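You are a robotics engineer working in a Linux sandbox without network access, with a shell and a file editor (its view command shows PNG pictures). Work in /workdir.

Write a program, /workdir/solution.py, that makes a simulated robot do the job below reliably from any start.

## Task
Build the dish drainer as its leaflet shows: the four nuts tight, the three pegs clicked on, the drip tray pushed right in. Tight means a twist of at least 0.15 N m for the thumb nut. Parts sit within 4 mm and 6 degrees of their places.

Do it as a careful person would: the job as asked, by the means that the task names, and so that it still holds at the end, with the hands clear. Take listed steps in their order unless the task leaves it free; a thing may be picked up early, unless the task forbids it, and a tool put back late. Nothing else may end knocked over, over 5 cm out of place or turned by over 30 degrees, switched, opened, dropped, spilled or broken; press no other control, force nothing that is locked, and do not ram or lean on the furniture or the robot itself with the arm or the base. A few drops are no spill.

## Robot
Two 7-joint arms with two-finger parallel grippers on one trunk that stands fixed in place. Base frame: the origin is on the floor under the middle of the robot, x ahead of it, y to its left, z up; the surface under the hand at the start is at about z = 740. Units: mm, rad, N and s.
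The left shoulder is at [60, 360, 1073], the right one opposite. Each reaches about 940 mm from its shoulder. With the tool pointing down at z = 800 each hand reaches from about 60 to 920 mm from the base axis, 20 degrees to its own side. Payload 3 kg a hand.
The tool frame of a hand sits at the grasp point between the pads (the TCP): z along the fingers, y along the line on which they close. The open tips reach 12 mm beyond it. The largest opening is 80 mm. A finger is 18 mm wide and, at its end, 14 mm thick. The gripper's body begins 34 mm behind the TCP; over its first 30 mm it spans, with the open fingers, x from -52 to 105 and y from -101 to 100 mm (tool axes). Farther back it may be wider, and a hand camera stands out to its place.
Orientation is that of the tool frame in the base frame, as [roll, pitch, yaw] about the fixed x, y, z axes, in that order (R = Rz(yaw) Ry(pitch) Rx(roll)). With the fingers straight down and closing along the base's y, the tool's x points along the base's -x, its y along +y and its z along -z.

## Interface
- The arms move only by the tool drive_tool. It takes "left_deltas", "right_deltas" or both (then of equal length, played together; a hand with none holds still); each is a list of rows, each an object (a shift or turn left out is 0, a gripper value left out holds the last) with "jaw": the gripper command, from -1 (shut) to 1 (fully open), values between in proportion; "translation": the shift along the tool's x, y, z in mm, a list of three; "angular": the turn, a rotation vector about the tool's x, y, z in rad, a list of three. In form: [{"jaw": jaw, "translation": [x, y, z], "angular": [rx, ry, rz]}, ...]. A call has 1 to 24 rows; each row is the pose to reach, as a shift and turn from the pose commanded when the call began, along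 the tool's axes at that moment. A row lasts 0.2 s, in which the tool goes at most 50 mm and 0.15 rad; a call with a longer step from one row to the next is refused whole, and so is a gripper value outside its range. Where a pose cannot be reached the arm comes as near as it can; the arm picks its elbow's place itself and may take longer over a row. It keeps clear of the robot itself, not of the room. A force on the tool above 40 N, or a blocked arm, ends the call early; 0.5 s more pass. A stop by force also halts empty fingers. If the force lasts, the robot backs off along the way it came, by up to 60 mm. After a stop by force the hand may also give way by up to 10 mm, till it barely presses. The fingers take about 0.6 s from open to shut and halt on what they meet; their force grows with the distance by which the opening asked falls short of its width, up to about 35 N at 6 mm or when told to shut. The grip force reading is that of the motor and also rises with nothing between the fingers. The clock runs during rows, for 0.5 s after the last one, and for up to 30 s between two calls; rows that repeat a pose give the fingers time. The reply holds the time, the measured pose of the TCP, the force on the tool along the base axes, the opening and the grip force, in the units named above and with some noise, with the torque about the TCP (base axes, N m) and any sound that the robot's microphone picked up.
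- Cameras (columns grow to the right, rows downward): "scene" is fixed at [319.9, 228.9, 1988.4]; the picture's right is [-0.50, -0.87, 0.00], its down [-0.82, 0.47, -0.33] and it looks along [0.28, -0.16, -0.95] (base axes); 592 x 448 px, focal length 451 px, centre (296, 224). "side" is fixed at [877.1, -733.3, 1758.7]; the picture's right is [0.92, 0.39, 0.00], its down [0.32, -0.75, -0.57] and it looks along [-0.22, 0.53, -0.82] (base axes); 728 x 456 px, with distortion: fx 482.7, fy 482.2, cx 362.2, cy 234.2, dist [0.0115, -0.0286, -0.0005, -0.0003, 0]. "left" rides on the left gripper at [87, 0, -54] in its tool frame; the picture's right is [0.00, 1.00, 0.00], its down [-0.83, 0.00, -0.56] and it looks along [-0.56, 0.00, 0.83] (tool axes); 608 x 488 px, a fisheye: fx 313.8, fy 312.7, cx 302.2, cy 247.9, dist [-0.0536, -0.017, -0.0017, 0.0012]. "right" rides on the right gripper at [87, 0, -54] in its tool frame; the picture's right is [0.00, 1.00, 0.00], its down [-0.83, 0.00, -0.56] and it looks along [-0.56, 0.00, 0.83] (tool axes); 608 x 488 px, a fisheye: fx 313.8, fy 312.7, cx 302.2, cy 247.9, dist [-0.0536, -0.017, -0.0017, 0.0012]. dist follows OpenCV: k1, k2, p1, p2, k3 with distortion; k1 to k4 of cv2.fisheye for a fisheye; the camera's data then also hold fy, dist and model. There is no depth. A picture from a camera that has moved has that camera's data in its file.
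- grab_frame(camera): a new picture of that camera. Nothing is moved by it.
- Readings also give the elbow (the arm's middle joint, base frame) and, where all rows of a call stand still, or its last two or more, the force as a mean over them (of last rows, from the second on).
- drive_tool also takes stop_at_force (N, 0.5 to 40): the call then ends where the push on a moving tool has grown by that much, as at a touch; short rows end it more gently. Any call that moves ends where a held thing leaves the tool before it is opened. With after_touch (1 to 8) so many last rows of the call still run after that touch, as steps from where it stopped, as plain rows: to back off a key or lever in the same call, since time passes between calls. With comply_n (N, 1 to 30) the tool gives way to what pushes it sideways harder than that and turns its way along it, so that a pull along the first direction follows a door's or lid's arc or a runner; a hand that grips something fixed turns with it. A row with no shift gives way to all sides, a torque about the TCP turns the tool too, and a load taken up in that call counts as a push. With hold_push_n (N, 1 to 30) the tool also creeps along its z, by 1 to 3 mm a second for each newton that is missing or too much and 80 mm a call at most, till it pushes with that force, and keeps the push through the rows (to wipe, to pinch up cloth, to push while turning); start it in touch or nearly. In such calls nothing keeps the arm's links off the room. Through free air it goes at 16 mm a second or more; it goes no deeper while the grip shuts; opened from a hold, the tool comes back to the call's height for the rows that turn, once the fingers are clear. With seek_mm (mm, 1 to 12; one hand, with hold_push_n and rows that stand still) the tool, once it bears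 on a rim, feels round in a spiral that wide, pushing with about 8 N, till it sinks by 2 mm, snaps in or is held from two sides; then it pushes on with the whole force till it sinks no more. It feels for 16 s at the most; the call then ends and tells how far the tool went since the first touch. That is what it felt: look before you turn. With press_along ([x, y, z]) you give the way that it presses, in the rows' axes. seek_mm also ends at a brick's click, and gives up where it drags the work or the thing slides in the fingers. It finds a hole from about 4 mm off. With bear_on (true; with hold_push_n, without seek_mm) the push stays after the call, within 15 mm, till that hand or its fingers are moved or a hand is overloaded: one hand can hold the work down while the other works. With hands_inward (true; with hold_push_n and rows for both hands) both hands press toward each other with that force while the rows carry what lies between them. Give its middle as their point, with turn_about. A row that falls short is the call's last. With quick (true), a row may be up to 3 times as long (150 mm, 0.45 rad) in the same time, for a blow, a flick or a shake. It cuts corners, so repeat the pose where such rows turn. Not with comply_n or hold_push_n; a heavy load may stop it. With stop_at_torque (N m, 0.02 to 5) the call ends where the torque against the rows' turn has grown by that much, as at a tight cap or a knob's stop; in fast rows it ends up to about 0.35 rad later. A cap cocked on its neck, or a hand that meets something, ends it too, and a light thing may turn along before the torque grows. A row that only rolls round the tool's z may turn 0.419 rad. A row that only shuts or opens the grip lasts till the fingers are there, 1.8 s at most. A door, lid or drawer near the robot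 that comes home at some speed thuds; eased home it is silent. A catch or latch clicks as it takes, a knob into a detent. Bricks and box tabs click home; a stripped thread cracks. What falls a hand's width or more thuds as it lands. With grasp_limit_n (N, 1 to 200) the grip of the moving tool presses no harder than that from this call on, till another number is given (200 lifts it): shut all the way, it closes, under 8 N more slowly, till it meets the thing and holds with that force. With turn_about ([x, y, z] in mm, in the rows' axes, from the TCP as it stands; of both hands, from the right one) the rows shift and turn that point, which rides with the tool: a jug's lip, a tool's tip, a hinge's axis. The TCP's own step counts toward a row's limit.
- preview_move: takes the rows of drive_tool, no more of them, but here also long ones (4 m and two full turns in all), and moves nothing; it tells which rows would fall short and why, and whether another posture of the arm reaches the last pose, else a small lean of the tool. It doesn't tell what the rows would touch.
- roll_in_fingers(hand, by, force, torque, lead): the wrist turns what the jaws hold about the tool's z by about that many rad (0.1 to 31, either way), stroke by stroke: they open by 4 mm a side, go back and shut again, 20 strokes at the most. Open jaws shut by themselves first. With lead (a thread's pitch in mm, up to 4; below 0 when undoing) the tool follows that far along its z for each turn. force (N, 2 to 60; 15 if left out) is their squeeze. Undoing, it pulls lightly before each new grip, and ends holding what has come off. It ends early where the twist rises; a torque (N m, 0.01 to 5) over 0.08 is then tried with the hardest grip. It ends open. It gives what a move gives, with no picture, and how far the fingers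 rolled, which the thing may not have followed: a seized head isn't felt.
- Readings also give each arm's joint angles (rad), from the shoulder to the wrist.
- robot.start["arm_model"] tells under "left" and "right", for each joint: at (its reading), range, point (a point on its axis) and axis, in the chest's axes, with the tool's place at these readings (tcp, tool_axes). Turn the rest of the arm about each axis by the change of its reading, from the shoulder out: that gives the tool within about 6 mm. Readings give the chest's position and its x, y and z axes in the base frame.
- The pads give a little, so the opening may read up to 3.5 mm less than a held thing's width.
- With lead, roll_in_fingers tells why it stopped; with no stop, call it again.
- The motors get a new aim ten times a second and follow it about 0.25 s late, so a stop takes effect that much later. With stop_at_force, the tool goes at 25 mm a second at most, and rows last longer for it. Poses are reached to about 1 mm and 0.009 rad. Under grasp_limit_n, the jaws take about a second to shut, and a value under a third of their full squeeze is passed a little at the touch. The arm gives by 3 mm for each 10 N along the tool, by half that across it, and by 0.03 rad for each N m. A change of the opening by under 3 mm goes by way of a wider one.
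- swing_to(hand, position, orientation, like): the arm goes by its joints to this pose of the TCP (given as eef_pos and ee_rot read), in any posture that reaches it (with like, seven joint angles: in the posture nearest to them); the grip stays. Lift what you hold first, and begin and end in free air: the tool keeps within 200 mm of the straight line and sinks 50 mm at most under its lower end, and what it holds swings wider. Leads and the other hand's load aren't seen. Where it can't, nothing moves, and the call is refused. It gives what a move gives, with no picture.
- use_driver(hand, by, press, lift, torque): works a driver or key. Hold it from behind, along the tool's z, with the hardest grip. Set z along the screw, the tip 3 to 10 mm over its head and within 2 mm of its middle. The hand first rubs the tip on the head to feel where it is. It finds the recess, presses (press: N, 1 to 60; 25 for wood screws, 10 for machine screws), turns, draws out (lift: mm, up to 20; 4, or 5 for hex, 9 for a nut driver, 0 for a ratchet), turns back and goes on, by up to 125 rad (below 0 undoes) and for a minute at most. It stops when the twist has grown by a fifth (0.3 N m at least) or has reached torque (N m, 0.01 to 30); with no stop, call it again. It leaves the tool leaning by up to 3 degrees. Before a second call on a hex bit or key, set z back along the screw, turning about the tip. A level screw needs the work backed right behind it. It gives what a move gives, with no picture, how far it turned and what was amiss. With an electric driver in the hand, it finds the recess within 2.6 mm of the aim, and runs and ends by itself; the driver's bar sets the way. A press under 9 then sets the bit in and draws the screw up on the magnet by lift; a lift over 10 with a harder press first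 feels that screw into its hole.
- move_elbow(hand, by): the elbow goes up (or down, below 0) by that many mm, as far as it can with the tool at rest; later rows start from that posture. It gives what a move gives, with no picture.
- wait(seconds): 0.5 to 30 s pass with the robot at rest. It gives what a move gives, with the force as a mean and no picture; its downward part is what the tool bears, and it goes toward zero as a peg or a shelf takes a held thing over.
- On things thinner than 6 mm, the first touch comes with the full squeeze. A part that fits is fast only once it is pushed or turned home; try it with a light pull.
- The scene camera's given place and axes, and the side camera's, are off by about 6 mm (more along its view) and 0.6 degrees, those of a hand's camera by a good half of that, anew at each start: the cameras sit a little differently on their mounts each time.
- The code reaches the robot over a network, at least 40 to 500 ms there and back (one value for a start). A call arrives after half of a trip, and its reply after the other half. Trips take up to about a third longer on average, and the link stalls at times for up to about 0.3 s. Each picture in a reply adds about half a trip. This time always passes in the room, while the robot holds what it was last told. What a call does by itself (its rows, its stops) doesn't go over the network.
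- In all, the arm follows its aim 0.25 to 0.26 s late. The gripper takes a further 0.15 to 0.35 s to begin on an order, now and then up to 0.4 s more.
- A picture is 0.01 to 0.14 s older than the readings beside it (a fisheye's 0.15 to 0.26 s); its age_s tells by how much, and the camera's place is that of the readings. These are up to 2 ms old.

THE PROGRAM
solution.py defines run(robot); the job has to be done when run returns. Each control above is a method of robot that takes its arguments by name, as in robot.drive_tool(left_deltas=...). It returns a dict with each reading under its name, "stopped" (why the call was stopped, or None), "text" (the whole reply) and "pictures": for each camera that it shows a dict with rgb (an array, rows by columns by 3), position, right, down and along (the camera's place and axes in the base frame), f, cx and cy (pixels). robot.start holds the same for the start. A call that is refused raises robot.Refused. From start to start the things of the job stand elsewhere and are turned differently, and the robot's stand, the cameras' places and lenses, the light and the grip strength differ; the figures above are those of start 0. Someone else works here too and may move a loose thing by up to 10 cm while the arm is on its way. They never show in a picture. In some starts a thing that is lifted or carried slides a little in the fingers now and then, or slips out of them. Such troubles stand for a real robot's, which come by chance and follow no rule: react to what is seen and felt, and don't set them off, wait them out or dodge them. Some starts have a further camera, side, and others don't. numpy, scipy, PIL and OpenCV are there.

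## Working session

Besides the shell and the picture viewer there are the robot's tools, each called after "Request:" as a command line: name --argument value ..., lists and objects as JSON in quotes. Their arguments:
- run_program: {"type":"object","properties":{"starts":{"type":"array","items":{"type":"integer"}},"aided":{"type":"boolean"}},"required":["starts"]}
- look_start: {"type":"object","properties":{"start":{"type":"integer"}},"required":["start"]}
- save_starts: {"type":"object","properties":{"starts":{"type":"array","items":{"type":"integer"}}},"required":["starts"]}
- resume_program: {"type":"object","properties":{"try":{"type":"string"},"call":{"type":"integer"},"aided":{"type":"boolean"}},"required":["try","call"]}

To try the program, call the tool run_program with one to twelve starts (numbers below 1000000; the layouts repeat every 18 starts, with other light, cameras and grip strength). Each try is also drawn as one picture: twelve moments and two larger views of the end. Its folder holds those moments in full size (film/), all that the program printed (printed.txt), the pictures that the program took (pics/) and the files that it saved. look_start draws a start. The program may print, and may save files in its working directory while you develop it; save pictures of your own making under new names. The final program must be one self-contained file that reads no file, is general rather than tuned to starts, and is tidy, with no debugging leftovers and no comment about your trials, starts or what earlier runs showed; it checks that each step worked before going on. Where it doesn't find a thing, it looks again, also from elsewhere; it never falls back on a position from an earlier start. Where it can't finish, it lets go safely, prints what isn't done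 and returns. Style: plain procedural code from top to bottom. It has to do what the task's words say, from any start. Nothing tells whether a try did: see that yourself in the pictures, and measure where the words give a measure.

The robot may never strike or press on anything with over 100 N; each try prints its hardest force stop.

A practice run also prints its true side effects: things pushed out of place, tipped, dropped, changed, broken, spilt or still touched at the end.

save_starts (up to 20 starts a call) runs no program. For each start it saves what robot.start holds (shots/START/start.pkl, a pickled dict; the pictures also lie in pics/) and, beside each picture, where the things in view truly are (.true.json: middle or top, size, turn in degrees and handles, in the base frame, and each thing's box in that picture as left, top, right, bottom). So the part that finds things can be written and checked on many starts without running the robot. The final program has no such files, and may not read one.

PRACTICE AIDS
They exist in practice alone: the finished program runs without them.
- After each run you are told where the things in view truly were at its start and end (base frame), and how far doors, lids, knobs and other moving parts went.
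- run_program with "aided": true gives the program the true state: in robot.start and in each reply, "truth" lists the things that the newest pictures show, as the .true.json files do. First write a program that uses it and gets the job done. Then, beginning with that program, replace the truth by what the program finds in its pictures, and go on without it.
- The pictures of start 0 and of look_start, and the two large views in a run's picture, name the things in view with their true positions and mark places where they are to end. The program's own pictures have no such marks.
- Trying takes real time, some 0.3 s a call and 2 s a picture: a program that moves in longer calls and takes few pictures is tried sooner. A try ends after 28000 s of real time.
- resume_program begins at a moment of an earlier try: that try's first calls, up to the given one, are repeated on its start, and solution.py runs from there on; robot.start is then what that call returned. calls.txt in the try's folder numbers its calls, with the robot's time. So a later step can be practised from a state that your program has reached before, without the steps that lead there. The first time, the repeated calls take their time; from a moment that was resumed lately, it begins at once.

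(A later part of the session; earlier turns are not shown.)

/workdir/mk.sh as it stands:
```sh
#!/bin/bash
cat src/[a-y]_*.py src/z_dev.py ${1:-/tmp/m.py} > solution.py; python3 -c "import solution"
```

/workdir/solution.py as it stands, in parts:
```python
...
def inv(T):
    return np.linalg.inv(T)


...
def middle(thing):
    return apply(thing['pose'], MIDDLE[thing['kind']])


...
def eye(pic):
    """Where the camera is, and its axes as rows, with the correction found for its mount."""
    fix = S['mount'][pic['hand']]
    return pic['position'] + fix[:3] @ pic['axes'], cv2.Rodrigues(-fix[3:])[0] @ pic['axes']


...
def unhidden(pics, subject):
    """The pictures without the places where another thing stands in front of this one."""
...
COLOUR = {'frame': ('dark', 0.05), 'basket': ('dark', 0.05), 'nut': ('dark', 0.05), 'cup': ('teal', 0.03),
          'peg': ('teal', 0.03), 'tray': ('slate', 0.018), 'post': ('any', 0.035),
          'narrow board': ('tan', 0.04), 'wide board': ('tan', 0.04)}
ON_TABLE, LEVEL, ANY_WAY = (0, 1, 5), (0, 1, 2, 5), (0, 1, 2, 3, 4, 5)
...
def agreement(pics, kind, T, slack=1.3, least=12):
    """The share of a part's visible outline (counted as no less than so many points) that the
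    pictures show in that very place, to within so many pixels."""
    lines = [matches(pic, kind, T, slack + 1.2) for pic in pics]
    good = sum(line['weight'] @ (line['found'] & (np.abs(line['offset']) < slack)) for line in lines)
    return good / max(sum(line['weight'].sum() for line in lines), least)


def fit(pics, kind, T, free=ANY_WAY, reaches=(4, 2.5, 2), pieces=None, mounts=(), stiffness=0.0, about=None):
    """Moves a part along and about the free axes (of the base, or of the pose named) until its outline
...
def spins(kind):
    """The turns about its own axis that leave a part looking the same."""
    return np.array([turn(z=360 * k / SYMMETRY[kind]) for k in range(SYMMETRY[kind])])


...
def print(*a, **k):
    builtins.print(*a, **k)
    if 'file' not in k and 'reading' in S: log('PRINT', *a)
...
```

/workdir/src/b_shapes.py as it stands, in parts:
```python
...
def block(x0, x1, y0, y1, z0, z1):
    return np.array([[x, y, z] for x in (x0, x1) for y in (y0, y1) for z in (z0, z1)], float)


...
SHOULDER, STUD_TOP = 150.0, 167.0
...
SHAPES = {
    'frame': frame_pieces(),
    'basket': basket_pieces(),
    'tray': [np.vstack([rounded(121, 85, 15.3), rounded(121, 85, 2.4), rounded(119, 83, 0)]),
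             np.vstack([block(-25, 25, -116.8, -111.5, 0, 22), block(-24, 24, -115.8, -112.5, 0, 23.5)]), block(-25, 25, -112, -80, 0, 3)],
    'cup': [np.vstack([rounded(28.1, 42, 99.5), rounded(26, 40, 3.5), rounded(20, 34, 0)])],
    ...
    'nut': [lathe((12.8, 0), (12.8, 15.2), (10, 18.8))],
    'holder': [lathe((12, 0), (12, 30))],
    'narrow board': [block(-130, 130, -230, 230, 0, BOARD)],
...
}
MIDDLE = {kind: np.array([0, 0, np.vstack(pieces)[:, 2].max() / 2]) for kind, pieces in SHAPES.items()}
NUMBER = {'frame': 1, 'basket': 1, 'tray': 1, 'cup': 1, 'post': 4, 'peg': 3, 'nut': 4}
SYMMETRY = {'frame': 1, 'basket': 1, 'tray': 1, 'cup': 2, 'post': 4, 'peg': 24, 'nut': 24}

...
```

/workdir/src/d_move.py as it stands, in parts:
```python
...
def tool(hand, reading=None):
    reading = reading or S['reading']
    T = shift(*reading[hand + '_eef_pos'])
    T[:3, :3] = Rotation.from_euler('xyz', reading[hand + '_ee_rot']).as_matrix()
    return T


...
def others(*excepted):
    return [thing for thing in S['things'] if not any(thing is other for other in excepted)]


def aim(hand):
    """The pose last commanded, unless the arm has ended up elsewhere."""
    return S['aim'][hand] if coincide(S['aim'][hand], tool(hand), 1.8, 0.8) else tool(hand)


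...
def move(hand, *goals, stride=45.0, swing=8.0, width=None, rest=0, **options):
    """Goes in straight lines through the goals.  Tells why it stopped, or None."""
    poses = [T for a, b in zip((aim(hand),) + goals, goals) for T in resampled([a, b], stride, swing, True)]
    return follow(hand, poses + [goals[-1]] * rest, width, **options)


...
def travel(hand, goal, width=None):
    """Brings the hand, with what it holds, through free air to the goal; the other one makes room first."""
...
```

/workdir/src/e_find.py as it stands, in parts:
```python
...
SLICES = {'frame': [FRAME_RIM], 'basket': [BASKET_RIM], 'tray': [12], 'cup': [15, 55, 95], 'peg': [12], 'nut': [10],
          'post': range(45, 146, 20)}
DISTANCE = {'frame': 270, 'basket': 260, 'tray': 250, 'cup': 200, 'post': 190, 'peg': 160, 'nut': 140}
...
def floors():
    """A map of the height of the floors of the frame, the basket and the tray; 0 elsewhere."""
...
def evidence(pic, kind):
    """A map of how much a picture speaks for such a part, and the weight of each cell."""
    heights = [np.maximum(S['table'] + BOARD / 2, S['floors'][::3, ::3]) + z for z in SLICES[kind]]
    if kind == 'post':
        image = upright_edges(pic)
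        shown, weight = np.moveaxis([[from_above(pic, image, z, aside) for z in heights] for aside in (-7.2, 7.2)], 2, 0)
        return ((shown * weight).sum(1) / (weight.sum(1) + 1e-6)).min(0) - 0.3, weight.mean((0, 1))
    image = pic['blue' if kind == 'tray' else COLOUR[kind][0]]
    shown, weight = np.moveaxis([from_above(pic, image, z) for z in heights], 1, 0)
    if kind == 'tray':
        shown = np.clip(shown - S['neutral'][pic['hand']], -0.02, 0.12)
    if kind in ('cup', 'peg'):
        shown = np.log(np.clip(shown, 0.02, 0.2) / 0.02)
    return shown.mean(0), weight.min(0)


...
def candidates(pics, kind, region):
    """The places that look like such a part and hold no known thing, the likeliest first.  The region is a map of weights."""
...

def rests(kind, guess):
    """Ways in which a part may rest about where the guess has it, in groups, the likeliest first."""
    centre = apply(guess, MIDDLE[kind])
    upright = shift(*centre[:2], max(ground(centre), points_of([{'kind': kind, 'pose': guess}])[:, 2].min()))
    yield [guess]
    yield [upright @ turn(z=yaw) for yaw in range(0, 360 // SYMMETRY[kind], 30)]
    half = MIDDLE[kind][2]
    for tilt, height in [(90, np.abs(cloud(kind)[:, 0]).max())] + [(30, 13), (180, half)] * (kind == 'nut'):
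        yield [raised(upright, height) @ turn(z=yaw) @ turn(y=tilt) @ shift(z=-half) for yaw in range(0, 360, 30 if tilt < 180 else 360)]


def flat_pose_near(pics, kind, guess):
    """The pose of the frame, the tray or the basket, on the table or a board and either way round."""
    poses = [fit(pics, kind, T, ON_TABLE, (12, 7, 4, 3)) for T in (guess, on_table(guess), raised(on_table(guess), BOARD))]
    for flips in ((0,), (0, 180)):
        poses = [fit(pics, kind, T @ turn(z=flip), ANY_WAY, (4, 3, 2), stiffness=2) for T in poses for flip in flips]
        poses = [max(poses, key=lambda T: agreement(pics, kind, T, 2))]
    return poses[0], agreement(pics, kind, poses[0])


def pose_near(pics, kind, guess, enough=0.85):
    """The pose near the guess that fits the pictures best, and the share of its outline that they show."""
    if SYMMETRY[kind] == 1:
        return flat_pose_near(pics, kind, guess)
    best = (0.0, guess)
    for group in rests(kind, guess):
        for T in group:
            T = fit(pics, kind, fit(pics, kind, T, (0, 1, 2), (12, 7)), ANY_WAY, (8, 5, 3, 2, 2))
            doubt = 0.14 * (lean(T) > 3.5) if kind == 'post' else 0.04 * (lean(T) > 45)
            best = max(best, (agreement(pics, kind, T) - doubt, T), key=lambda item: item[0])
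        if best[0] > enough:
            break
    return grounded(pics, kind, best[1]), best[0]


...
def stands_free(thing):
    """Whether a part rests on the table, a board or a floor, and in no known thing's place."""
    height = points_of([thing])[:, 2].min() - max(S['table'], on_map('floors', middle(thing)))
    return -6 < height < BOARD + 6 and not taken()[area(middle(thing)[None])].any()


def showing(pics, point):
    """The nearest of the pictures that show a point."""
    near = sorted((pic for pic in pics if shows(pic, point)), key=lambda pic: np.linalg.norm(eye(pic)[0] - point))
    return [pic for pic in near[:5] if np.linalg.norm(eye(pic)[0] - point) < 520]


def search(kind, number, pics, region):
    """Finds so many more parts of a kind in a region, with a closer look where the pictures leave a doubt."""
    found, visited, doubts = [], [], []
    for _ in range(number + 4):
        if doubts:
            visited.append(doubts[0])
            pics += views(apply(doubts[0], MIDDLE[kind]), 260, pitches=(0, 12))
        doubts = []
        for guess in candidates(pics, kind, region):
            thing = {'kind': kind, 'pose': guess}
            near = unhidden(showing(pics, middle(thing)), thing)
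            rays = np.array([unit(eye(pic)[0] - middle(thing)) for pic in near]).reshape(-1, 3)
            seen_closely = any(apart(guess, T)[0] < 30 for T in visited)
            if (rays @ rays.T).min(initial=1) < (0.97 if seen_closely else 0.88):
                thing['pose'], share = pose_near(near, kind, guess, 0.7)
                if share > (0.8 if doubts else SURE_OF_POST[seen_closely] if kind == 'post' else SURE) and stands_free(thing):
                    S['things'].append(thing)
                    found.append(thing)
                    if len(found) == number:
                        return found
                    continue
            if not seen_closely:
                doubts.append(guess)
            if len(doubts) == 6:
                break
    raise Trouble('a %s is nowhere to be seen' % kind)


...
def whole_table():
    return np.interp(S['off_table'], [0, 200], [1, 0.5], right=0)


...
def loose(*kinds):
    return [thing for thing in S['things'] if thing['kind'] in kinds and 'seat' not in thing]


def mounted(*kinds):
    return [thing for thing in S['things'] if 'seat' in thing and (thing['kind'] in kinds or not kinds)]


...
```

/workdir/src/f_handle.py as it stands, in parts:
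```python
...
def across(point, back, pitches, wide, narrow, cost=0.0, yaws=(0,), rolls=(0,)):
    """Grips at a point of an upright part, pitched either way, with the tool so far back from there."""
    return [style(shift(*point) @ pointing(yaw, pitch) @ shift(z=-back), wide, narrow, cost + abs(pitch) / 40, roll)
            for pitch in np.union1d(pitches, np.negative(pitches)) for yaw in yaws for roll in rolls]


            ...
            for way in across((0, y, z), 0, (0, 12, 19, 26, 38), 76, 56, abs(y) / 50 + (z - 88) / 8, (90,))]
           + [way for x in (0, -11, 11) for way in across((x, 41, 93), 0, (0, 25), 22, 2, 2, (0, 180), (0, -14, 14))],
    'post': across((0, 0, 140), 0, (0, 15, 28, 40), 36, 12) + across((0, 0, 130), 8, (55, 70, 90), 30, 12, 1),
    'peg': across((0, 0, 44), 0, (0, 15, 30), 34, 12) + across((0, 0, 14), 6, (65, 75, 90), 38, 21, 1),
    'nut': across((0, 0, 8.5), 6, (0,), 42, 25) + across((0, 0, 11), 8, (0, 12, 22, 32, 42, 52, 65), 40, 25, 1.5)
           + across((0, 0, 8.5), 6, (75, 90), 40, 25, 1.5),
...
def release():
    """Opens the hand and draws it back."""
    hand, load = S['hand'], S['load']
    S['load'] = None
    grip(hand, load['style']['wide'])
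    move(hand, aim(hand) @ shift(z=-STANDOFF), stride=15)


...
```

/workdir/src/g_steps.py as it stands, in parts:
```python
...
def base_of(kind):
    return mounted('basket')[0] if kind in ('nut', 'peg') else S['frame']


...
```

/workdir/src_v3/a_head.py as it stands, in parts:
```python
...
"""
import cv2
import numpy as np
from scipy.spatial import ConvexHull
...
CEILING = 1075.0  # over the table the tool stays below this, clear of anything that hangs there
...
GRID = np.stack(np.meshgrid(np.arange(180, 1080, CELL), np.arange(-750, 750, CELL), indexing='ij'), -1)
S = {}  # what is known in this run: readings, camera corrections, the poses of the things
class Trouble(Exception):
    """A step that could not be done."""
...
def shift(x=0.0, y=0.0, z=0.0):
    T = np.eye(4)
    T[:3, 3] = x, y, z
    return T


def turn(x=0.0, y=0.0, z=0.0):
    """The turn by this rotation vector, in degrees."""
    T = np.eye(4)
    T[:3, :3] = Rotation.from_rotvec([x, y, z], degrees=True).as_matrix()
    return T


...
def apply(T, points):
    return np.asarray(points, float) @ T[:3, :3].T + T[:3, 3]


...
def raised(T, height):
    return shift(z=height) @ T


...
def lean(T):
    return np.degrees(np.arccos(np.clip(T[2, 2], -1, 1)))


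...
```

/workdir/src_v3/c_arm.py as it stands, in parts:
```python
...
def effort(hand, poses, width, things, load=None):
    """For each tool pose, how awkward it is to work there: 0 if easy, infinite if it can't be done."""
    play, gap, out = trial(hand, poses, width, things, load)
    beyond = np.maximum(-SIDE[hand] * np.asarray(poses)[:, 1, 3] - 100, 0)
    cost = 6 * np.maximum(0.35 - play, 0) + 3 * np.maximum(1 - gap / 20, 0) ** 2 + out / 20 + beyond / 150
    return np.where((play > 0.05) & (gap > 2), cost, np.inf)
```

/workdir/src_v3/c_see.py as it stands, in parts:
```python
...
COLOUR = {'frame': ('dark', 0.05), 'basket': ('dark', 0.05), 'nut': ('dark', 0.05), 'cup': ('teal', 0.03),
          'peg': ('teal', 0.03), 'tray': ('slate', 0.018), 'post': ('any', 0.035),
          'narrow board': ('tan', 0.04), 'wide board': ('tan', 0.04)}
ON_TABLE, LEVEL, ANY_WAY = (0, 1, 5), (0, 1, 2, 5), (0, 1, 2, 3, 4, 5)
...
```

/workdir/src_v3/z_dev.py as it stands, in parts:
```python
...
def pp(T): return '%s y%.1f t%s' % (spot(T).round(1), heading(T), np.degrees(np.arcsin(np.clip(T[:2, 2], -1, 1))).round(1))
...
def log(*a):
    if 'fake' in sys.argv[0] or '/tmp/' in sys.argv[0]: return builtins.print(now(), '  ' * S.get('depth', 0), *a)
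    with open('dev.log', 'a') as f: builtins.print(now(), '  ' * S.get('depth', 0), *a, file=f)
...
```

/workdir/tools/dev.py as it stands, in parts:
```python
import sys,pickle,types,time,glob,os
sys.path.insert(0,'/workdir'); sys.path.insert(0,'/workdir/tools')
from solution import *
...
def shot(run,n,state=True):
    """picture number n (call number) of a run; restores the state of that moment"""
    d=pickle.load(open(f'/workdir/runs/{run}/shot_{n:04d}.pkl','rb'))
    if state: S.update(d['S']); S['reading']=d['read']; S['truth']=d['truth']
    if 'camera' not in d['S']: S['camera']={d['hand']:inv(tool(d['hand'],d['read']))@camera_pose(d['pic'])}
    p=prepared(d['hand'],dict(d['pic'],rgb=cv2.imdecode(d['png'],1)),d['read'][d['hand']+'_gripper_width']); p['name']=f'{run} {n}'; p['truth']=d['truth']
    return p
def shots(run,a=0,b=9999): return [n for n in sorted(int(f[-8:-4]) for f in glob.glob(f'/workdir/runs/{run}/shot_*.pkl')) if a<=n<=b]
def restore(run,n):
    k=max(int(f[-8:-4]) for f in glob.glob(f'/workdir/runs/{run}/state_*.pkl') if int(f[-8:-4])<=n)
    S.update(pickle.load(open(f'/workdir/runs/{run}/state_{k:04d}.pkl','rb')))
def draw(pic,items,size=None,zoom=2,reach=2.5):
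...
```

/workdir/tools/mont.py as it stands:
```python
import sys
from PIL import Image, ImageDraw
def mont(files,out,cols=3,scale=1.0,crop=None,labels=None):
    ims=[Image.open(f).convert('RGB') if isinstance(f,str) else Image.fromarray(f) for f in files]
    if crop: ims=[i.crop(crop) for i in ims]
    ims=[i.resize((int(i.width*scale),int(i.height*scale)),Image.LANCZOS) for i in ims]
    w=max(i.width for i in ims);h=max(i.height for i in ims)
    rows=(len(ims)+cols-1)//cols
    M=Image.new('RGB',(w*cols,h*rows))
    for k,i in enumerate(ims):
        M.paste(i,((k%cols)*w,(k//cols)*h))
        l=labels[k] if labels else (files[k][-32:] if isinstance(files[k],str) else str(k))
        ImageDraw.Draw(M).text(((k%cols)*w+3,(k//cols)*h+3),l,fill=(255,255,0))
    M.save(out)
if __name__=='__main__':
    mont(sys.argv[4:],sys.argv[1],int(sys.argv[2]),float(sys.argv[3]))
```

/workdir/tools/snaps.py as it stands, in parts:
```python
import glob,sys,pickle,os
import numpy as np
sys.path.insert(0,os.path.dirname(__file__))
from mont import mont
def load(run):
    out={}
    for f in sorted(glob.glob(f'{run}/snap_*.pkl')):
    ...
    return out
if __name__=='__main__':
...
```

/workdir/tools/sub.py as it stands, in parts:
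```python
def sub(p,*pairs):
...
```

View /workdir/view/a.png

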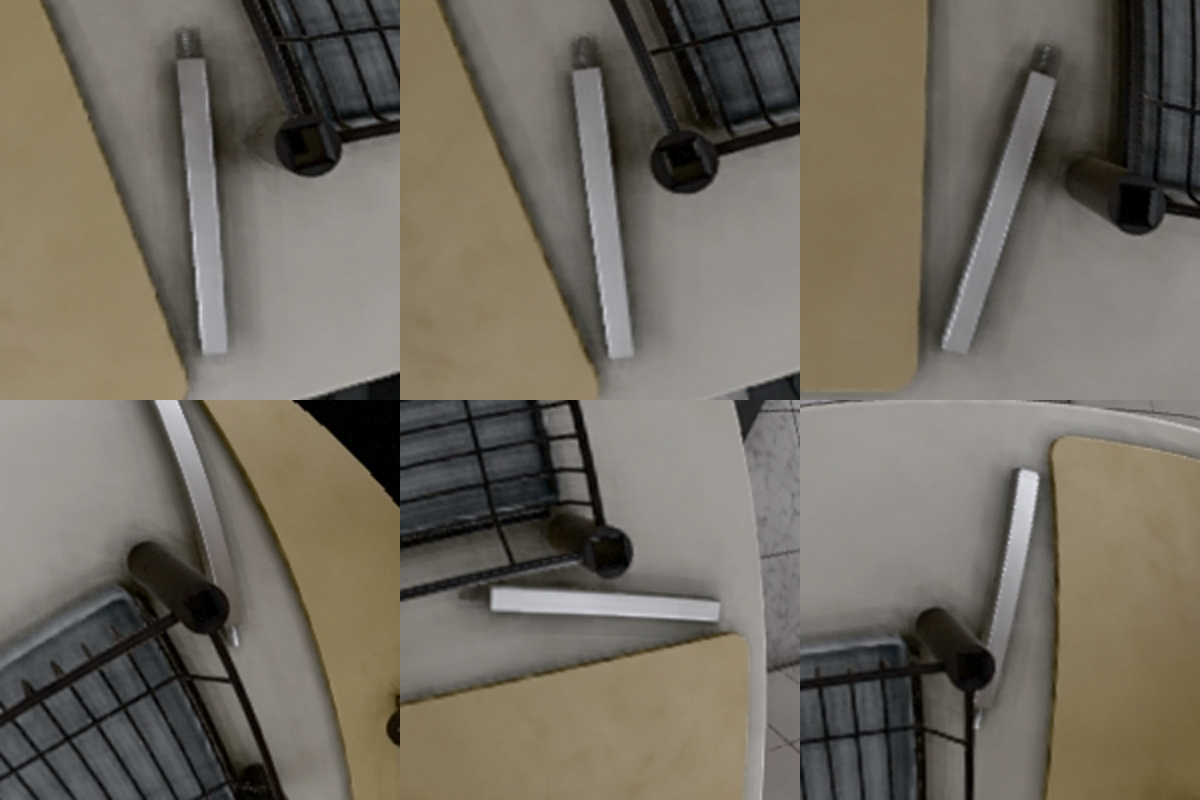

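```bash
cd /workdir; cat > /tmp/e3.py <<'E'
import sys; sys.path.insert(0,'/workdir/tools')
from sub import sub
sub('src/b_shapes.py',
("""    'holder': [""","""    'lying post': [block(-SHOULDER / 2, SHOULDER / 2, -6, 6, 0, 12)],
    'holder': ["""),
("'post': 4, 'peg': 24, 'nut': 24}","'post': 4, 'lying post': 1, 'peg': 24, 'nut': 24}"))
sub('src/e_find.py',
("""          'post': range(45, 146, 20)}""","""          'post': range(45, 146, 20), 'lying post': [12]}"""),
("""    image = pic['blue' if kind == 'tray' else COLOUR[kind][0]]
""","""    image = pic['blue'] if kind == 'tray' else np.clip(1 - pic['dark'], 0.6, 1.3) if kind == 'lying post' else pic[COLOUR[kind][0]]
"""),
("""def rests(kind, guess):""","""def guesses(pics, kind, region):
    \"\"\"The candidates for a part; for a post that has been lost, in turn with those for one that has fallen over.\"\"\"
    lying = candidates(pics, 'lying post', region) if kind == 'post' and loose('holder') else iter(())
    for guess in candidates(pics, kind, region):
        yield guess
        for T in islice(lying, 1):
            yield T @ shift(-SHOULDER / 2, 0, 6) @ turn(y=90)


def rests(kind, guess):"""),
("""    yield [guess]
""","""    yield [guess] + [guess @ shift(z=SHOULDER) @ turn(x=180)] * int(kind == 'post' and lean(guess) > 60)
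"""),
("doubt = 0.14 * (lean(T) > 3.5) if kind","doubt = 0.14 * (3.5 < lean(T) < 80) if kind"),
("        for guess in candidates(pics, kind, region):\n            thing","        for guess in guesses(pics, kind, region):\n            thing"))
sub('src/a_head.py',("import cv2\n","from itertools import islice\n\nimport cv2\n"))
sub('src/f_handle.py',
("""    'post': across((0, 0, 140), 0, (0, 15, 28, 40), 36, 12) + across((0, 0, 130), 8, (55, 70, 90), 30, 12, 1),
""","""    'post': across((0, 0, 140), 0, (0, 15, 28, 40), 36, 12)
            + [way for back, pitch in ((12, 55), (10.5, 70), (8, 90)) for way in across((0, 0, 130), back, (pitch,), 30, 12, 1)],
"""),
("""(0, 180), (0, -14, 14))],
""","""(0, 180), (0, -14, 14))]
           + across((0, 41, 93), 0, (45,), 22, 2, 3, (0, 180)),
"""))
E
python3 /tmp/e3.py && ./mk.sh /tmp/m0.py; export OMP_NUM_THREADS=1; cat > /tmp/t8.py <<'E'
import sys,re; sys.path.insert(0,'/workdir/tools')
from dev import *
import solution as sol
run='029_start51'; restore(run,480); ns=shots(run,393,486)
shot(run,ns[0]); allp=[shot(run,k,False) for k in ns]
post=[t for t in S['things'] if t.get('lost')][0]; last=middle(post); print(last)
S['floors']=floors()
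for pics,region in ((allp[:3],np.linalg.norm(GRID-last[:2],axis=2)<220),(allp[:3]+allp[11:19],whole_table())):
    t0=time.time()
    for i,guess in enumerate(guesses(pics,'post',region)):
        if i>=8: break
        thing={'kind':'post','pose':guess}; near=unhidden(showing(pics,middle(thing)),thing)
        if not near: continue
        T,share=pose_near(near,'post',guess,0.7); thing['pose']=T
        print('  ',i,'lying' if lean(guess)>60 else 'up',apply(guess,MIDDLE['post']).round(),middle(thing).round(1),'lean %.0f'%lean(T),'dir %.0f'%np.degrees(np.arctan2(T[1,2],T[0,2])),'%.2f'%share,stands_free(thing),len(near))
    print(time.time()-t0)
E
python3 /tmp/t8.py
```

```text
[487.09 184.14 853.6 ]
   0 up [507.   9. 861.] [527.9   2.6 774.2] lean 89 dir 179 0.71 False 3
   1 lying [460. 230. 746.] [475.3 226.2 749.5] lean 88 dir -14 0.67 True 3
   2 up [618. 114. 861.] [617.2 115.2 853. ] lean 3 dir -145 0.68 False 3
   3 lying [409. 242. 746.] [431.4 240.2 752.8] lean 92 dir -17 0.61 True 3
   4 up [573. -18. 861.] [572.2 -16.5 768.5] lean 90 dir 179 0.85 False 2
   5 lying [511. 218. 746.] [497.5 217.3 743.6] lean 92 dir -31 0.50 False 3
   6 up [501. -18. 861.] [490.7 -22.4 774. ] lean 90 dir -91 0.71 False 3
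   7 lying [358. 254. 746.] [354.3 271.  752.9] lean 95 dir -23 0.48 True 3
14.905790328979492
   0 up [ 684. -240.  832.] [ 679.1 -237.2  823.8] lean 7 dir -2 0.64 True 3
   1 lying [460. 230. 746.] [477.  227.4 756.1] lean 88 dir -15 0.56 True 5
   2 up [375. 492. 824.] [373.  471.8 756.9] lean 91 dir -91 0.58 True 3
   3 lying [409. 242. 746.] [412.9 244.9 752.7] lean 85 dir 162 0.55 True 5
   4 up [609. 120. 861.] [615.8 118.6 777.1] lean 90 dir -1 0.71 False 5
   5 lying [511. 218. 746.] [496.8 220.6 754.8] lean 90 dir 164 0.54 True 5
   6 up [369. 516. 824.] [372.9 497.5 757.9] lean 90 dir -92 0.69 True 3
   7 lying [930. 359. 746.] [931.9 342.9 750.2] lean 76 dir -104 0.71 False 1
20.079563856124878
```

```bash
cd /workdir; export OMP_NUM_THREADS=1; cat > /tmp/t8.py <<'E'
import sys,re; sys.path.insert(0,'/workdir/tools')
from dev import *
import solution as sol
run='029_start51'; restore(run,480); ns=shots(run,393,486)
shot(run,ns[0]); allp=[shot(run,k,False) for k in ns]
S['floors']=floors()
T=shift(474,227,746)@turn(z=-18)@turn(y=90)@shift(z=-83.5); thing={'kind':'post','pose':T}
near=unhidden(showing(allp,middle(thing)),thing)
for name,pics in (('near',near),('far',unhidden(allp[:3],thing))):
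  for d in (0,-8,-14,8):
    for flip in (0,1):
        G=T@shift(z=d)@(shift(z=150)@turn(x=180) if flip else np.eye(4))
        U=fit(pics,'post',G,ON_TABLE,(12,7,4,3,2)); V,sh=pose_near(pics,'post',G,0.3)
        print(name,d,flip,apply(U,MIDDLE['post']).round(1),'%.2f'%agreement(pics,'post',U),'| any',apply(V,MIDDLE['post']).round(1),'%.2f'%sh)
U=fit(near,'post',T,ON_TABLE,(4,3,2))
ims=[draw(p,[('post',U)],size=400,zoom=2) for p in (near[:3]+unhidden(allp[:3],thing))]
cv2.imwrite('view/a.png',np.vstack([np.hstack(ims[:3]),np.hstack(ims[3:6])])[:,:,::-1])
E
python3 /tmp/t8.py
```

```text
near 0 0 [477.  226.3 746. ] 0.70 | any [458.5 231.2 749.3] 0.78
near 0 1 [458.6 231.3 746. ] 0.68 | any [458.5 231.2 749.3] 0.78
near -8 0 [477.  226.3 746. ] 0.70 | any [458.5 231.2 748.6] 0.79
near -8 1 [458.6 231.3 746. ] 0.69 | any [458.5 231.2 748.6] 0.79
near -14 0 [459.1 231.1 746. ] 0.55 | any [448.2 234.  748.8] 0.61
near -14 1 [440.8 236.1 746. ] 0.54 | any [448.2 234.  748.8] 0.61
near 8 0 [477.  226.2 746. ] 0.71 | any [458.6 231.2 748.3] 0.78
near 8 1 [458.6 231.3 746. ] 0.69 | any [458.6 231.2 748.3] 0.78
far 0 0 [476.7 227.1 746. ] 0.83 | any [475.1 226.3 749.5] 0.69
far 0 1 [458.6 232.2 746. ] 0.72 | any [475.1 226.3 749.5] 0.69
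far -8 0 [476.6 227.2 746. ] 0.82 | any [475.3 226.  749.3] 0.69
far -8 1 [459.8 235.  746. ] 0.56 | any [475.3 226.  749.3] 0.69
far -14 0 [476.  227.3 746. ] 0.76 | any [475.8 226.9 750.4] 0.67
far -14 1 [460.2 235.2 746. ] 0.57 | any [475.8 226.9 750.4] 0.67
far 8 0 [476.8 227.1 746. ] 0.82 | any [475.4 226.3 749.6] 0.68
far 8 1 [475.2 227.5 746. ] 0.79 | any [475.4 226.3 749.6] 0.68
```

View /workdir/view/a.png

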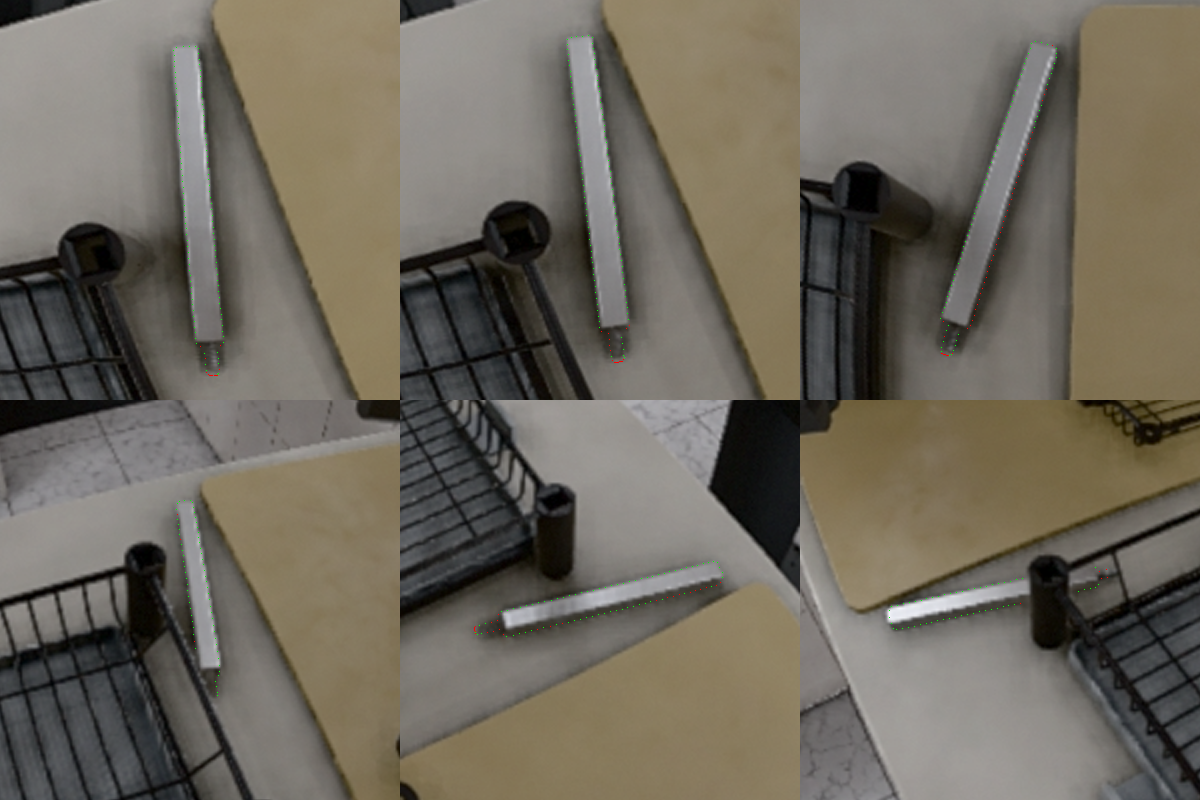

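```bash
cd /workdir; cat > /tmp/e4.py <<'E'
import sys; sys.path.insert(0,'/workdir/tools')
from sub import sub
sub('src/b_shapes.py',
("""    'lying post': [block(-SHOULDER / 2, SHOULDER / 2, -6, 6, 0, 12)],
""",""),
("""MIDDLE = {""","""FALLEN = shift(-SHOULDER / 2, 0, 6) @ turn(y=90)
SHAPES['lying post'] = [apply(FALLEN, piece) for piece in SHAPES['post']]
MIDDLE = {"""))
sub('src/c_see.py',("""'post': ('any', 0.035),
""","""'post': ('any', 0.035), 'lying post': ('any', 0.035),
"""))
sub('src/e_find.py',
("'lying post': [12]}","'lying post': [11]}"),
("yield T @ shift(-SHOULDER / 2, 0, 6) @ turn(y=90)","yield T @ FALLEN"),
("""    yield [guess] + [guess @ shift(z=SHOULDER) @ turn(x=180)] * int(kind == 'post' and lean(guess) > 60)
""","""    yield [guess]
"""),
("doubt = 0.14 * (3.5 < lean(T) < 80) if kind","doubt = 0.14 * (lean(T) > 3.5) if kind"),
("""        return flat_pose_near(pics, kind, guess)
""","""        return flat_pose_near(pics, kind, guess)
    if kind == 'post' and lean(guess) > 60:
        T, share = flat_pose_near(pics, 'lying post', min(guess @ spins(kind) @ inv(FALLEN), key=lean))
        return T @ FALLEN, share
"""),
('"""The pose of the frame, the tray or the basket, on the table or a board and either way round."""','"""The pose of a flat part, on the table or a board and either way round."""'))
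E
python3 /tmp/e4.py && ./mk.sh /tmp/m0.py; export OMP_NUM_THREADS=1; cat > /tmp/t8.py <<'E'
import sys,re; sys.path.insert(0,'/workdir/tools')
from dev import *
import solution as sol
run='029_start51'; restore(run,480); ns=shots(run,393,486)
shot(run,ns[0]); allp=[shot(run,k,False) for k in ns]
post=[t for t in S['things'] if t.get('lost')][0]; last=middle(post); print(last)
S['floors']=floors()
for pics,region in ((allp[:3],np.linalg.norm(GRID-last[:2],axis=2)<220),(allp[:3]+allp[11:19],whole_table()),(allp,whole_table())):
    t0=time.time()
    for i,guess in enumerate(guesses(pics,'post',region)):
        if i>=12: break
        if lean(guess)<60: continue
        thing={'kind':'post','pose':guess}; near=unhidden(showing(pics,middle(thing)),thing)
        if not near: continue
        T,share=pose_near(near,'post',guess,0.7); thing['pose']=T
        print('  ',i,'lying' if lean(guess)>60 else 'up',apply(guess,MIDDLE['post']).round(),middle(thing).round(1),'lean %.0f'%lean(T),'dir %.0f'%np.degrees(np.arctan2(T[1,2],T[0,2])),'%.2f'%share,stands_free(thing),len(near))
    print(time.time()-t0)
E
python3 /tmp/t8.py
```

```text
[487.09 184.14 853.6 ]
   1 lying [460. 230. 746.] [475.4 227.2 744.7] lean 89 dir -15 0.90 True 3
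   3 lying [409. 242. 746.] [429.1 240.2 744.6] lean 91 dir -16 0.66 True 3
   5 lying [511. 218. 746.] [515.7 215.9 745.4] lean 90 dir 164 0.72 True 3
   7 lying [358. 254. 746.] [355.2 261.  755.2] lean 90 dir 164 0.50 True 3
   9 lying [698. 267. 754.] [691.7 266.4 746.8] lean 90 dir -2 0.58 True 2
   11 lying [500. 273. 754.] [473.3 260.5 755.1] lean 90 dir 179 0.45 True 3
3.7607598304748535
   1 lying [460. 230. 746.] [475.7 226.4 753. ] lean 90 dir -15 0.60 True 5
   3 lying [409. 242. 746.] [429.6 239.1 753.9] lean 91 dir -16 0.54 True 5
   5 lying [511. 218. 746.] [527.5 212.7 746. ] lean 90 dir -16 0.68 True 5
   7 lying [930. 359. 746.] [934.7 338.1 746.1] lean 90 dir -93 0.77 True 1
   9 lying [928. 302. 746.] [934.2 302.6 746.6] lean 90 dir 87 0.76 True 3
   11 lying [933. 443. 746.] [934.3 458.  754.2] lean 90 dir 87 0.61 True 1
5.176658630371094
   1 lying [463. 230. 746.] [474.6 226.7 750.7] lean 87 dir -15 0.74 True 5
   3 lying [412. 242. 746.] [427.  239.9 745.9] lean 90 dir -15 0.55 True 5
   5 lying [514. 218. 746.] [505.  218.4 751.2] lean 91 dir 164 0.58 True 5
   7 lying [924. 266. 746.] [930.2 263.9 746.4] lean 90 dir 87 0.74 True 5
   9 lying [930. 359. 746.] [934.  355.1 746.6] lean 90 dir 88 0.70 True 5
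   11 lying [363. 473. 746.] [362.7 455.5 744.1] lean 89 dir -89 0.58 True 5
9.245481252670288
```

```bash
cd /workdir; export OMP_NUM_THREADS=1; python3 - <<'E'
import sys,pickle,json,glob; 
for s in range(18):
    T=json.load(open(glob.glob(f'shots/{s}/pics/*scene*.true.json')[0]))
    if isinstance(T,dict): T=T.get('things',T)
    print(s,[tuple(round(v) for v in t['centre'][:2]) for t in T if 'frame' in t['name']],end=' ')
E
cat > tools/hook_drop.py <<'E'


# kind: (x, y in the base's axes, tilt rotation vector in the base's axes)
DROPS = {(677, 50): {'post': (-60, -170, (0, 25, 0))}, (579, -3): {'cup': (0, -190, 50), 'post': (20, 150, (0, -25, 0))},
         (686, -27): {'post': (0, -230, (-18, -18, 0))}}
_fetch = fetch
def fetch(kind, seats):
    way = _fetch(kind, seats)
    if 'drops' not in S:
        c = [t['centre'] for t in S['robot'].start['truth'] if 'frame' in t['name']][0]
        S['drops'] = next((dict(v) for k, v in DROPS.items() if np.hypot(c[0] - k[0], c[1] - k[1]) < 5), {})
    if kind in S['drops'] and (kind == 'cup' or len(mounted(kind)) == 1):
        x, y, tilt = S['drops'].pop(kind)
        load, hand, base = S['load'], S['hand'], base_of(kind)
        if kind == 'cup':
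            goals = np.array([base['pose'] @ shift(x, y, 20) @ turn(z=a) @ turn(y=b) for a in range(0, 360, 30) for b in (tilt, -tilt)])
        else:
            goals = np.array([base['pose'] @ shift(x, y, 4) @ turn(*tilt) @ s for s in spins(kind)])
        goal = goals[effort(hand, raised(goals, 5) @ load['grip'], load['style']['wide'], others(load)).argmin()]
        travel(hand, raised(goal, 60) @ load['grip'])
        move(hand, raised(goal, -6) @ load['grip'], stride=4, rest=2, stop_at_force=2)
        log('TEST DROP', kind, pp(goal), pp(load['pose']))
        release()
        move(hand, raised(aim(hand), min(60, CEILING - tool(hand)[2, 3])))
        load.update(pose=shift(-30, 30, 0) @ load['pose'], lost=True)
        raise Trouble('TEST the %s slipped' % kind)
    return way
E
./mk.sh tools/hook_drop.py
```

```text
0 [(677, 50)] 1 [(579, -3)] 2 [(686, -27)] 3 [(578, -35)] 4 [(600, -6)] 5 [(730, -44)] 6 [(538, 65)] 7 [(480, 21)] 8 [(690, 51)] 9 [(634, 22)] 10 [(736, 56)] 11 [(685, -100)] 12 [(502, -79)] 13 [(616, 94)] 14 [(471, -109)] 15 [(589, 89)] 16 [(665, -70)] 17 [(629, -8)] 
```

Request:
run_program --starts '[51,41,54,55,56,44]' --aided true

```text
start 51: the program ran to its end; ended at 1828 s after 790 calls; force stops 0; side effects: none; picture: runs/030_start51/film.png
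truly, at the start (base frame, mm): drainer frame middle [589.0, 89.0, 776.0], turned 163.0 degrees; drainer drip tray middle [484.0, 439.0, 760.0], turned -92.0 degrees; square post middle [739.0, -245.0, 831.0], turned -90.0 degrees; square post middle [739.0, -335.0, 831.0], turned -90.0 degrees; square post middle [819.0, -245.0, 831.0], turned -90.0 degrees; square post middle [819.0, -335.0, 831.0], turned -90.0 degrees; upper basket middle [725.0, 432.0, 774.0], turned -92.0 degrees; drainer cutlery cup middle [893.0, -305.0, 795.0], turned -88.0 degrees; thumb nut middle [449.0, -189.0, 757.0], turned 134.0 degrees; thumb nut middle [389.0, -297.0, 749.0], turned -64.0 degrees; thumb nut middle [424.0, -353.0, 757.0], turned 46.0 degrees; thumb nut middle [472.0, -411.0, 757.0], turned 116.0 degrees; glass peg middle [594.0, -238.0, 779.0], turned -5.0 degrees; glass peg middle [543.0, -265.0, 779.0], turned 167.0 degrees; glass peg middle [572.0, -369.0, 779.0], turned -94.0 degrees; parts board middle [605.0, 435.0, 744.0], turned -92.0 degrees
truly, at the end (base frame, mm): drainer frame middle [570.0, 13.0, 776.0], turned -90.0 degrees; drainer drip tray middle [554.0, 41.0, 752.0], turned -90.0 degrees; square post middle [485.0, -99.0, 853.0], turned 0.0 degrees; square post middle [654.0, -99.0, 853.0], turned -93.0 degrees; square post middle [657.0, 181.0, 853.0], turned -91.0 degrees; square post middle [485.0, 182.0, 853.0], turned 179.0 degrees; upper basket middle [563.0, 42.0, 916.0], turned -90.0 degrees; drainer cutlery cup middle [567.0, -134.0, 807.0], turned 90.0 degrees; thumb nut middle [485.0, 182.0, 935.0], turned -30.0 degrees; thumb nut middle [485.0, -99.0, 935.0], turned 142.0 degrees; thumb nut middle [654.0, -99.0, 935.0], turned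 -98.0 degrees; thumb nut middle [657.0, 181.0, 935.0], turned -45.0 degrees; glass peg middle [466.0, 117.0, 957.0], turned -127.0 degrees; glass peg middle [466.0, -33.0, 956.0], turned 152.0 degrees; glass peg middle [466.0, 42.0, 956.0], turned -65.0 degrees

start 41: the program ran to its end; ended at 2209 s after 847 calls; force stops 0; side effects: none; picture: runs/030_start41/film.png
truly, at the start (base frame, mm): drainer frame middle [730.0, -44.0, 776.0], turned 19.0 degrees; drainer drip tray middle [389.0, 384.0, 760.0], turned 68.0 degrees; square post middle [627.0, -309.0, 831.0], turned -91.0 degrees; square post middle [625.0, -399.0, 831.0], turned -91.0 degrees; square post middle [707.0, -311.0, 831.0], turned -91.0 degrees; square post middle [705.0, -401.0, 831.0], turned -91.0 degrees; upper basket middle [645.0, 355.0, 774.0], turned -93.0 degrees; drainer cutlery cup middle [846.0, -327.0, 790.0], turned 127.0 degrees; thumb nut middle [357.0, -127.0, 749.0], turned -100.0 degrees; thumb nut middle [304.0, -345.0, 757.0], turned 88.0 degrees; thumb nut middle [287.0, -390.0, 754.0], turned 158.0 degrees; thumb nut middle [375.0, -468.0, 757.0], turned -47.0 degrees; glass peg middle [459.0, -323.0, 779.0], turned -74.0 degrees; glass peg middle [462.0, -385.0, 779.0], turned 104.0 degrees; glass peg middle [466.0, -461.0, 779.0], turned -171.0 degrees; parts board middle [525.0, -377.0, 759.0], turned -91.0 degrees
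truly, at the end (base frame, mm): drainer frame middle [571.0, -68.0, 776.0], turned -90.0 degrees; drainer drip tray middle [555.0, -41.0, 752.0], turned -90.0 degrees; square post middle [655.0, -181.0, 854.0], turned -1.0 degrees; square post middle [486.0, -180.0, 853.0], turned -91.0 degrees; square post middle [658.0, 100.0, 854.0], turned 89.0 degrees; square post middle [487.0, 101.0, 853.0], turned 177.0 degrees; upper basket middle [564.0, -40.0, 916.0], turned -91.0 degrees; drainer cutlery cup middle [570.0, -214.0, 807.0], turned 90.0 degrees; thumb nut middle [487.0, 101.0, 935.0], turned -132.0 degrees; thumb nut middle [486.0, -180.0, 935.0], turned 84.0 degrees; thumb nut middle [655.0, -182.0, 935.0], turned -96.0 degrees; thumb nut middle [658.0, 101.0, 935.0], turned 161.0 degrees; glass peg middle [468.0, 36.0, 956.0], turned 151.0 degrees; glass peg middle [466.0, -114.0, 956.0], turned -47.0 degrees; glass peg middle [467.0, -39.0, 956.0], turned -97.0 degrees

start 54: the program ran to its end; ended at 2127 s after 738 calls; force stops 0; side effects: none; picture: runs/030_start54/film.png
truly, at the start (base frame, mm): drainer frame middle [677.0, 50.0, 776.0], turned 3.0 degrees; drainer drip tray middle [568.0, 375.0, 760.0], turned -111.0 degrees; square post middle [839.0, -295.0, 831.0], turned -90.0 degrees; square post middle [839.0, -385.0, 831.0], turned -90.0 degrees; square post middle [919.0, -295.0, 831.0], turned -90.0 degrees; square post middle [919.0, -385.0, 831.0], turned -90.0 degrees; upper basket middle [859.0, 391.0, 774.0], turned -92.0 degrees; drainer cutlery cup middle [637.0, -522.0, 794.0], turned -84.0 degrees; thumb nut middle [612.0, -152.0, 749.0], turned 13.0 degrees; thumb nut middle [489.0, -345.0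, 749.0], turned -39.0 degrees; thumb nut middle [559.0, -395.0, 757.0], turned -90.0 degrees; thumb nut middle [550.0, -566.0, 749.0], turned 132.0 degrees; glass peg middle [596.0, -247.0, 779.0], turned -118.0 degrees; glass peg middle [610.0, -368.0, 779.0], turned 28.0 degrees; glass peg middle [639.0, -430.0, 779.0], turned -90.0 degrees; parts board middle [740.0, 395.0, 744.0], turned -92.0 degrees
truly, at the end (base frame, mm): drainer frame middle [700.0, -43.0, 776.0], turned -81.0 degrees; drainer drip tray middle [681.0, -18.0, 752.0], turned -81.0 degrees; square post middle [533.0, -68.0, 746.0], turned 9.0 degrees; square post middle [633.0, -166.0, 853.0], turned 99.0 degrees; square post middle [802.0, -140.0, 853.0], turned -81.0 degrees; square post middle [591.0, 111.0, 853.0], turned 9.0 degrees; upper basket middle [859.0, 391.0, 774.0], turned -92.0 degrees; drainer cutlery cup middle [723.0, -186.0, 807.0], turned 98.0 degrees; thumb nut middle [525.0, -274.0, 757.0], turned 28.0 degrees; thumb nut middle [489.0, -345.0, 749.0], turned -39.0 degrees; thumb nut middle [559.0, -395.0, 757.0], turned -90.0 degrees; thumb nut middle [550.0, -566.0, 749.0], turned 132.0 degrees; glass peg middle [596.0, -247.0, 779.0], turned -118.0 degrees; glass peg middle [610.0, -368.0, 779.0], turned 28.0 degrees; glass peg middle [639.0, -430.0, 779.0], turned -90.0 degrees
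Setback: the cup is no longer where it was seen.
Setback: TEST the post slipped.
Setback: a post is nowhere to be seen.
Setback: a post is nowhere to be seen.
Setback: a post is nowhere to be seen.
Setback: the post is out of reach.
Setback: the post is out of reach.
Setback: the post is out of reach.
Setback: the post is out of reach.
Setback: the post is out of reach.
Setback: the post is out of reach.
Not done: basket, post, peg, peg, peg, nut, nut, nut, nut

start 55: the program ran to its end; ended at 1857 s after 790 calls; force stops 0; side effects: none; picture: runs/030_start55/film.png
truly, at the start (base frame, mm): drainer frame middle [579.0, -2.0, 776.0], turned -13.0 degrees; drainer drip tray middle [450.0, 382.0, 760.0], turned -175.0 degrees; square post middle [689.0, -245.0, 831.0], turned -90.0 degrees; square post middle [689.0, -335.0, 831.0], turned -90.0 degrees; square post middle [769.0, -245.0, 831.0], turned -90.0 degrees; square post middle [769.0, -335.0, 831.0], turned -90.0 degrees; upper basket middle [699.0, 413.0, 774.0], turned -89.0 degrees; drainer cutlery cup middle [615.0, -283.0, 798.0], turned 130.0 degrees; thumb nut middle [399.0, -262.0, 757.0], turned 88.0 degrees; thumb nut middle [331.0, -300.0, 749.0], turned 85.0 degrees; thumb nut middle [441.0, -389.0, 757.0], turned -65.0 degrees; thumb nut middle [532.0, -519.0, 749.0], turned 27.0 degrees; glass peg middle [506.0, -245.0, 779.0], turned 178.0 degrees; glass peg middle [516.0, -304.0, 779.0], turned 77.0 degrees; glass peg middle [497.0, -363.0, 779.0], turned 5.0 degrees; parts board middle [589.0, -315.0, 759.0], turned -90.0 degrees
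truly, at the end (base frame, mm): drainer frame middle [574.0, -14.0, 776.0], turned -81.0 degrees; drainer drip tray middle [555.0, 12.0, 752.0], turned -81.0 degrees; square post middle [507.0, -137.0, 853.0], turned 9.0 degrees; square post middle [675.0, -111.0, 853.0], turned -174.0 degrees; square post middle [465.0, 140.0, 853.0], turned 6.0 degrees; square post middle [632.0, 165.0, 853.0], turned -81.0 degrees; upper basket middle [562.0, 13.0, 916.0], turned -81.0 degrees; drainer cutlery cup middle [597.0, -159.0, 807.0], turned -81.0 degrees; thumb nut middle [507.0, -137.0, 935.0], turned 175.0 degrees; thumb nut middle [632.0, 165.0, 935.0], turned 29.0 degrees; thumb nut middle [675.0, -111.0, 935.0], turned -125.0 degrees; thumb nut middle [465.0, 140.0, 935.0], turned -48.0 degrees; glass peg middle [477.0, -76.0, 956.0], turned 157.0 degrees; glass peg middle [466.0, -2.0, 956.0], turned 41.0 degrees; glass peg middle [454.0, 72.0, 956.0], turned -45.0 degrees
Setback: TEST the cup slipped.
Setback: there is no free way for the right hand.

start 56: the program ran to its end; ended at 2498 s after 853 calls; force stops 0; side effects: drainer post0 on the floor; picture: runs/030_start56/film.png
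truly, at the start (base frame, mm): drainer frame middle [686.0, -27.0, 776.0], turned 18.0 degrees; drainer drip tray middle [613.0, 280.0, 760.0], turned 4.0 degrees; square post middle [839.0, -295.0, 831.0], turned -90.0 degrees; square post middle [839.0, -385.0, 831.0], turned -90.0 degrees; square post middle [919.0, -295.0, 831.0], turned -90.0 degrees; square post middle [919.0, -385.0, 831.0], turned -90.0 degrees; upper basket middle [858.0, 381.0, 774.0], turned -87.0 degrees; drainer cutlery cup middle [937.0, -462.0, 798.0], turned 73.0 degrees; thumb nut middle [607.0, -213.0, 749.0], turned -100.0 degrees; thumb nut middle [486.0, -351.0, 749.0], turned -83.0 degrees; thumb nut middle [568.0, -376.0, 757.0], turned -104.0 degrees; thumb nut middle [528.0, -447.0, 757.0], turned 28.0 degrees; glass peg middle [688.0, -271.0, 779.0], turned -52.0 degrees; glass peg middle [658.0, -342.0, 779.0], turned -132.0 degrees; glass peg middle [688.0, -436.0, 779.0], turned 171.0 degrees; parts board middle [739.0, -365.0, 759.0], turned -90.0 degrees
truly, at the end (base frame, mm): drainer frame middle [669.0, -71.0, 776.0], turned -90.0 degrees; drainer drip tray middle [654.0, -41.0, 752.0], turned -90.0 degrees; square post middle [162.0, -71.0, 6.0], turned -18.0 degrees; square post middle [753.0, -183.0, 853.0], turned 90.0 degrees; square post middle [583.0, -182.0, 853.0], turned 179.0 degrees; square post middle [754.0, 97.0, 854.0], turned 0.0 degrees; upper basket middle [766.0, 414.0, 774.0], turned -87.0 degrees; drainer cutlery cup middle [668.0, -215.0, 807.0], turned 90.0 degrees; thumb nut middle [621.0, -423.0, 757.0], turned -159.0 degrees; thumb nut middle [486.0, -351.0, 749.0], turned -83.0 degrees; thumb nut middle [568.0, -376.0, 757.0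], turned -104.0 degrees; thumb nut middle [528.0, -447.0, 757.0], turned 28.0 degrees; glass peg middle [528.0, -290.0, 779.0], turned -7.0 degrees; glass peg middle [658.0, -342.0, 779.0], turned -132.0 degrees; glass peg middle [688.0, -436.0, 779.0], turned 171.0 degrees
Setback: TEST the post slipped.
Setback: a post is nowhere to be seen.
Setback: a post is nowhere to be seen.
Setback: a post is nowhere to be seen.
Setback: the post is out of reach.
Setback: the post is out of reach.
Setback: the post is out of reach.
Setback: the post is out of reach.
Setback: the post is out of reach.
Setback: the post is out of reach.
Not done: basket, post, peg, peg, peg, nut, nut, nut, nut

start 44: the program ran to its end; ended at 1677 s after 704 calls; force stops 0; side effects: none; picture: runs/030_start44/film.png
truly, at the start (base frame, mm): drainer frame middle [690.0, 51.0, 776.0], turned -5.0 degrees; drainer drip tray middle [479.0, 441.0, 760.0], turned -97.0 degrees; square post middle [739.0, -295.0, 831.0], turned -90.0 degrees; square post middle [739.0, -385.0, 831.0], turned -90.0 degrees; square post middle [819.0, -295.0, 831.0], turned -90.0 degrees; square post middle [819.0, -385.0, 831.0], turned -90.0 degrees; upper basket middle [759.0, 365.0, 774.0], turned -90.0 degrees; drainer cutlery cup middle [792.0, -131.0, 790.0], turned 55.0 degrees; thumb nut middle [393.0, -202.0, 749.0], turned -26.0 degrees; thumb nut middle [392.0, -361.0, 749.0], turned 139.0 degrees; thumb nut middle [449.0, -400.0, 757.0], turned -57.0 degrees; thumb nut middle [430.0, -542.0, 749.0], turned -6.0 degrees; glass peg middle [515.0, -296.0, 779.0], turned 167.0 degrees; glass peg middle [524.0, -340.0, 779.0], turned 140.0 degrees; glass peg middle [508.0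, -408.0, 779.0], turned -27.0 degrees; parts board middle [639.0, -365.0, 759.0], turned -90.0 degrees
truly, at the end (base frame, mm): drainer frame middle [570.0, -43.0, 776.0], turned -90.0 degrees; drainer drip tray middle [555.0, -15.0, 752.0], turned -90.0 degrees; square post middle [654.0, -156.0, 853.0], turned 0.0 degrees; square post middle [485.0, -154.0, 853.0], turned -3.0 degrees; square post middle [485.0, 126.0, 853.0], turned -91.0 degrees; square post middle [656.0, 126.0, 854.0], turned 0.0 degrees; upper basket middle [562.0, -15.0, 916.0], turned -90.0 degrees; drainer cutlery cup middle [568.0, -189.0, 807.0], turned -90.0 degrees; thumb nut middle [654.0, -156.0, 935.0], turned -104.0 degrees; thumb nut middle [485.0, -154.0, 935.0], turned -19.0 degrees; thumb nut middle [484.0, 126.0, 935.0], turned -39.0 degrees; thumb nut middle [656.0, 126.0, 935.0], turned 12.0 degrees; glass peg middle [465.0, 60.0, 956.0], turned 62.0 degrees; glass peg middle [465.0, -15.0, 956.0], turned 169.0 degrees; glass peg middle [465.0, -90.0, 956.0], turned -27.0 degrees
```

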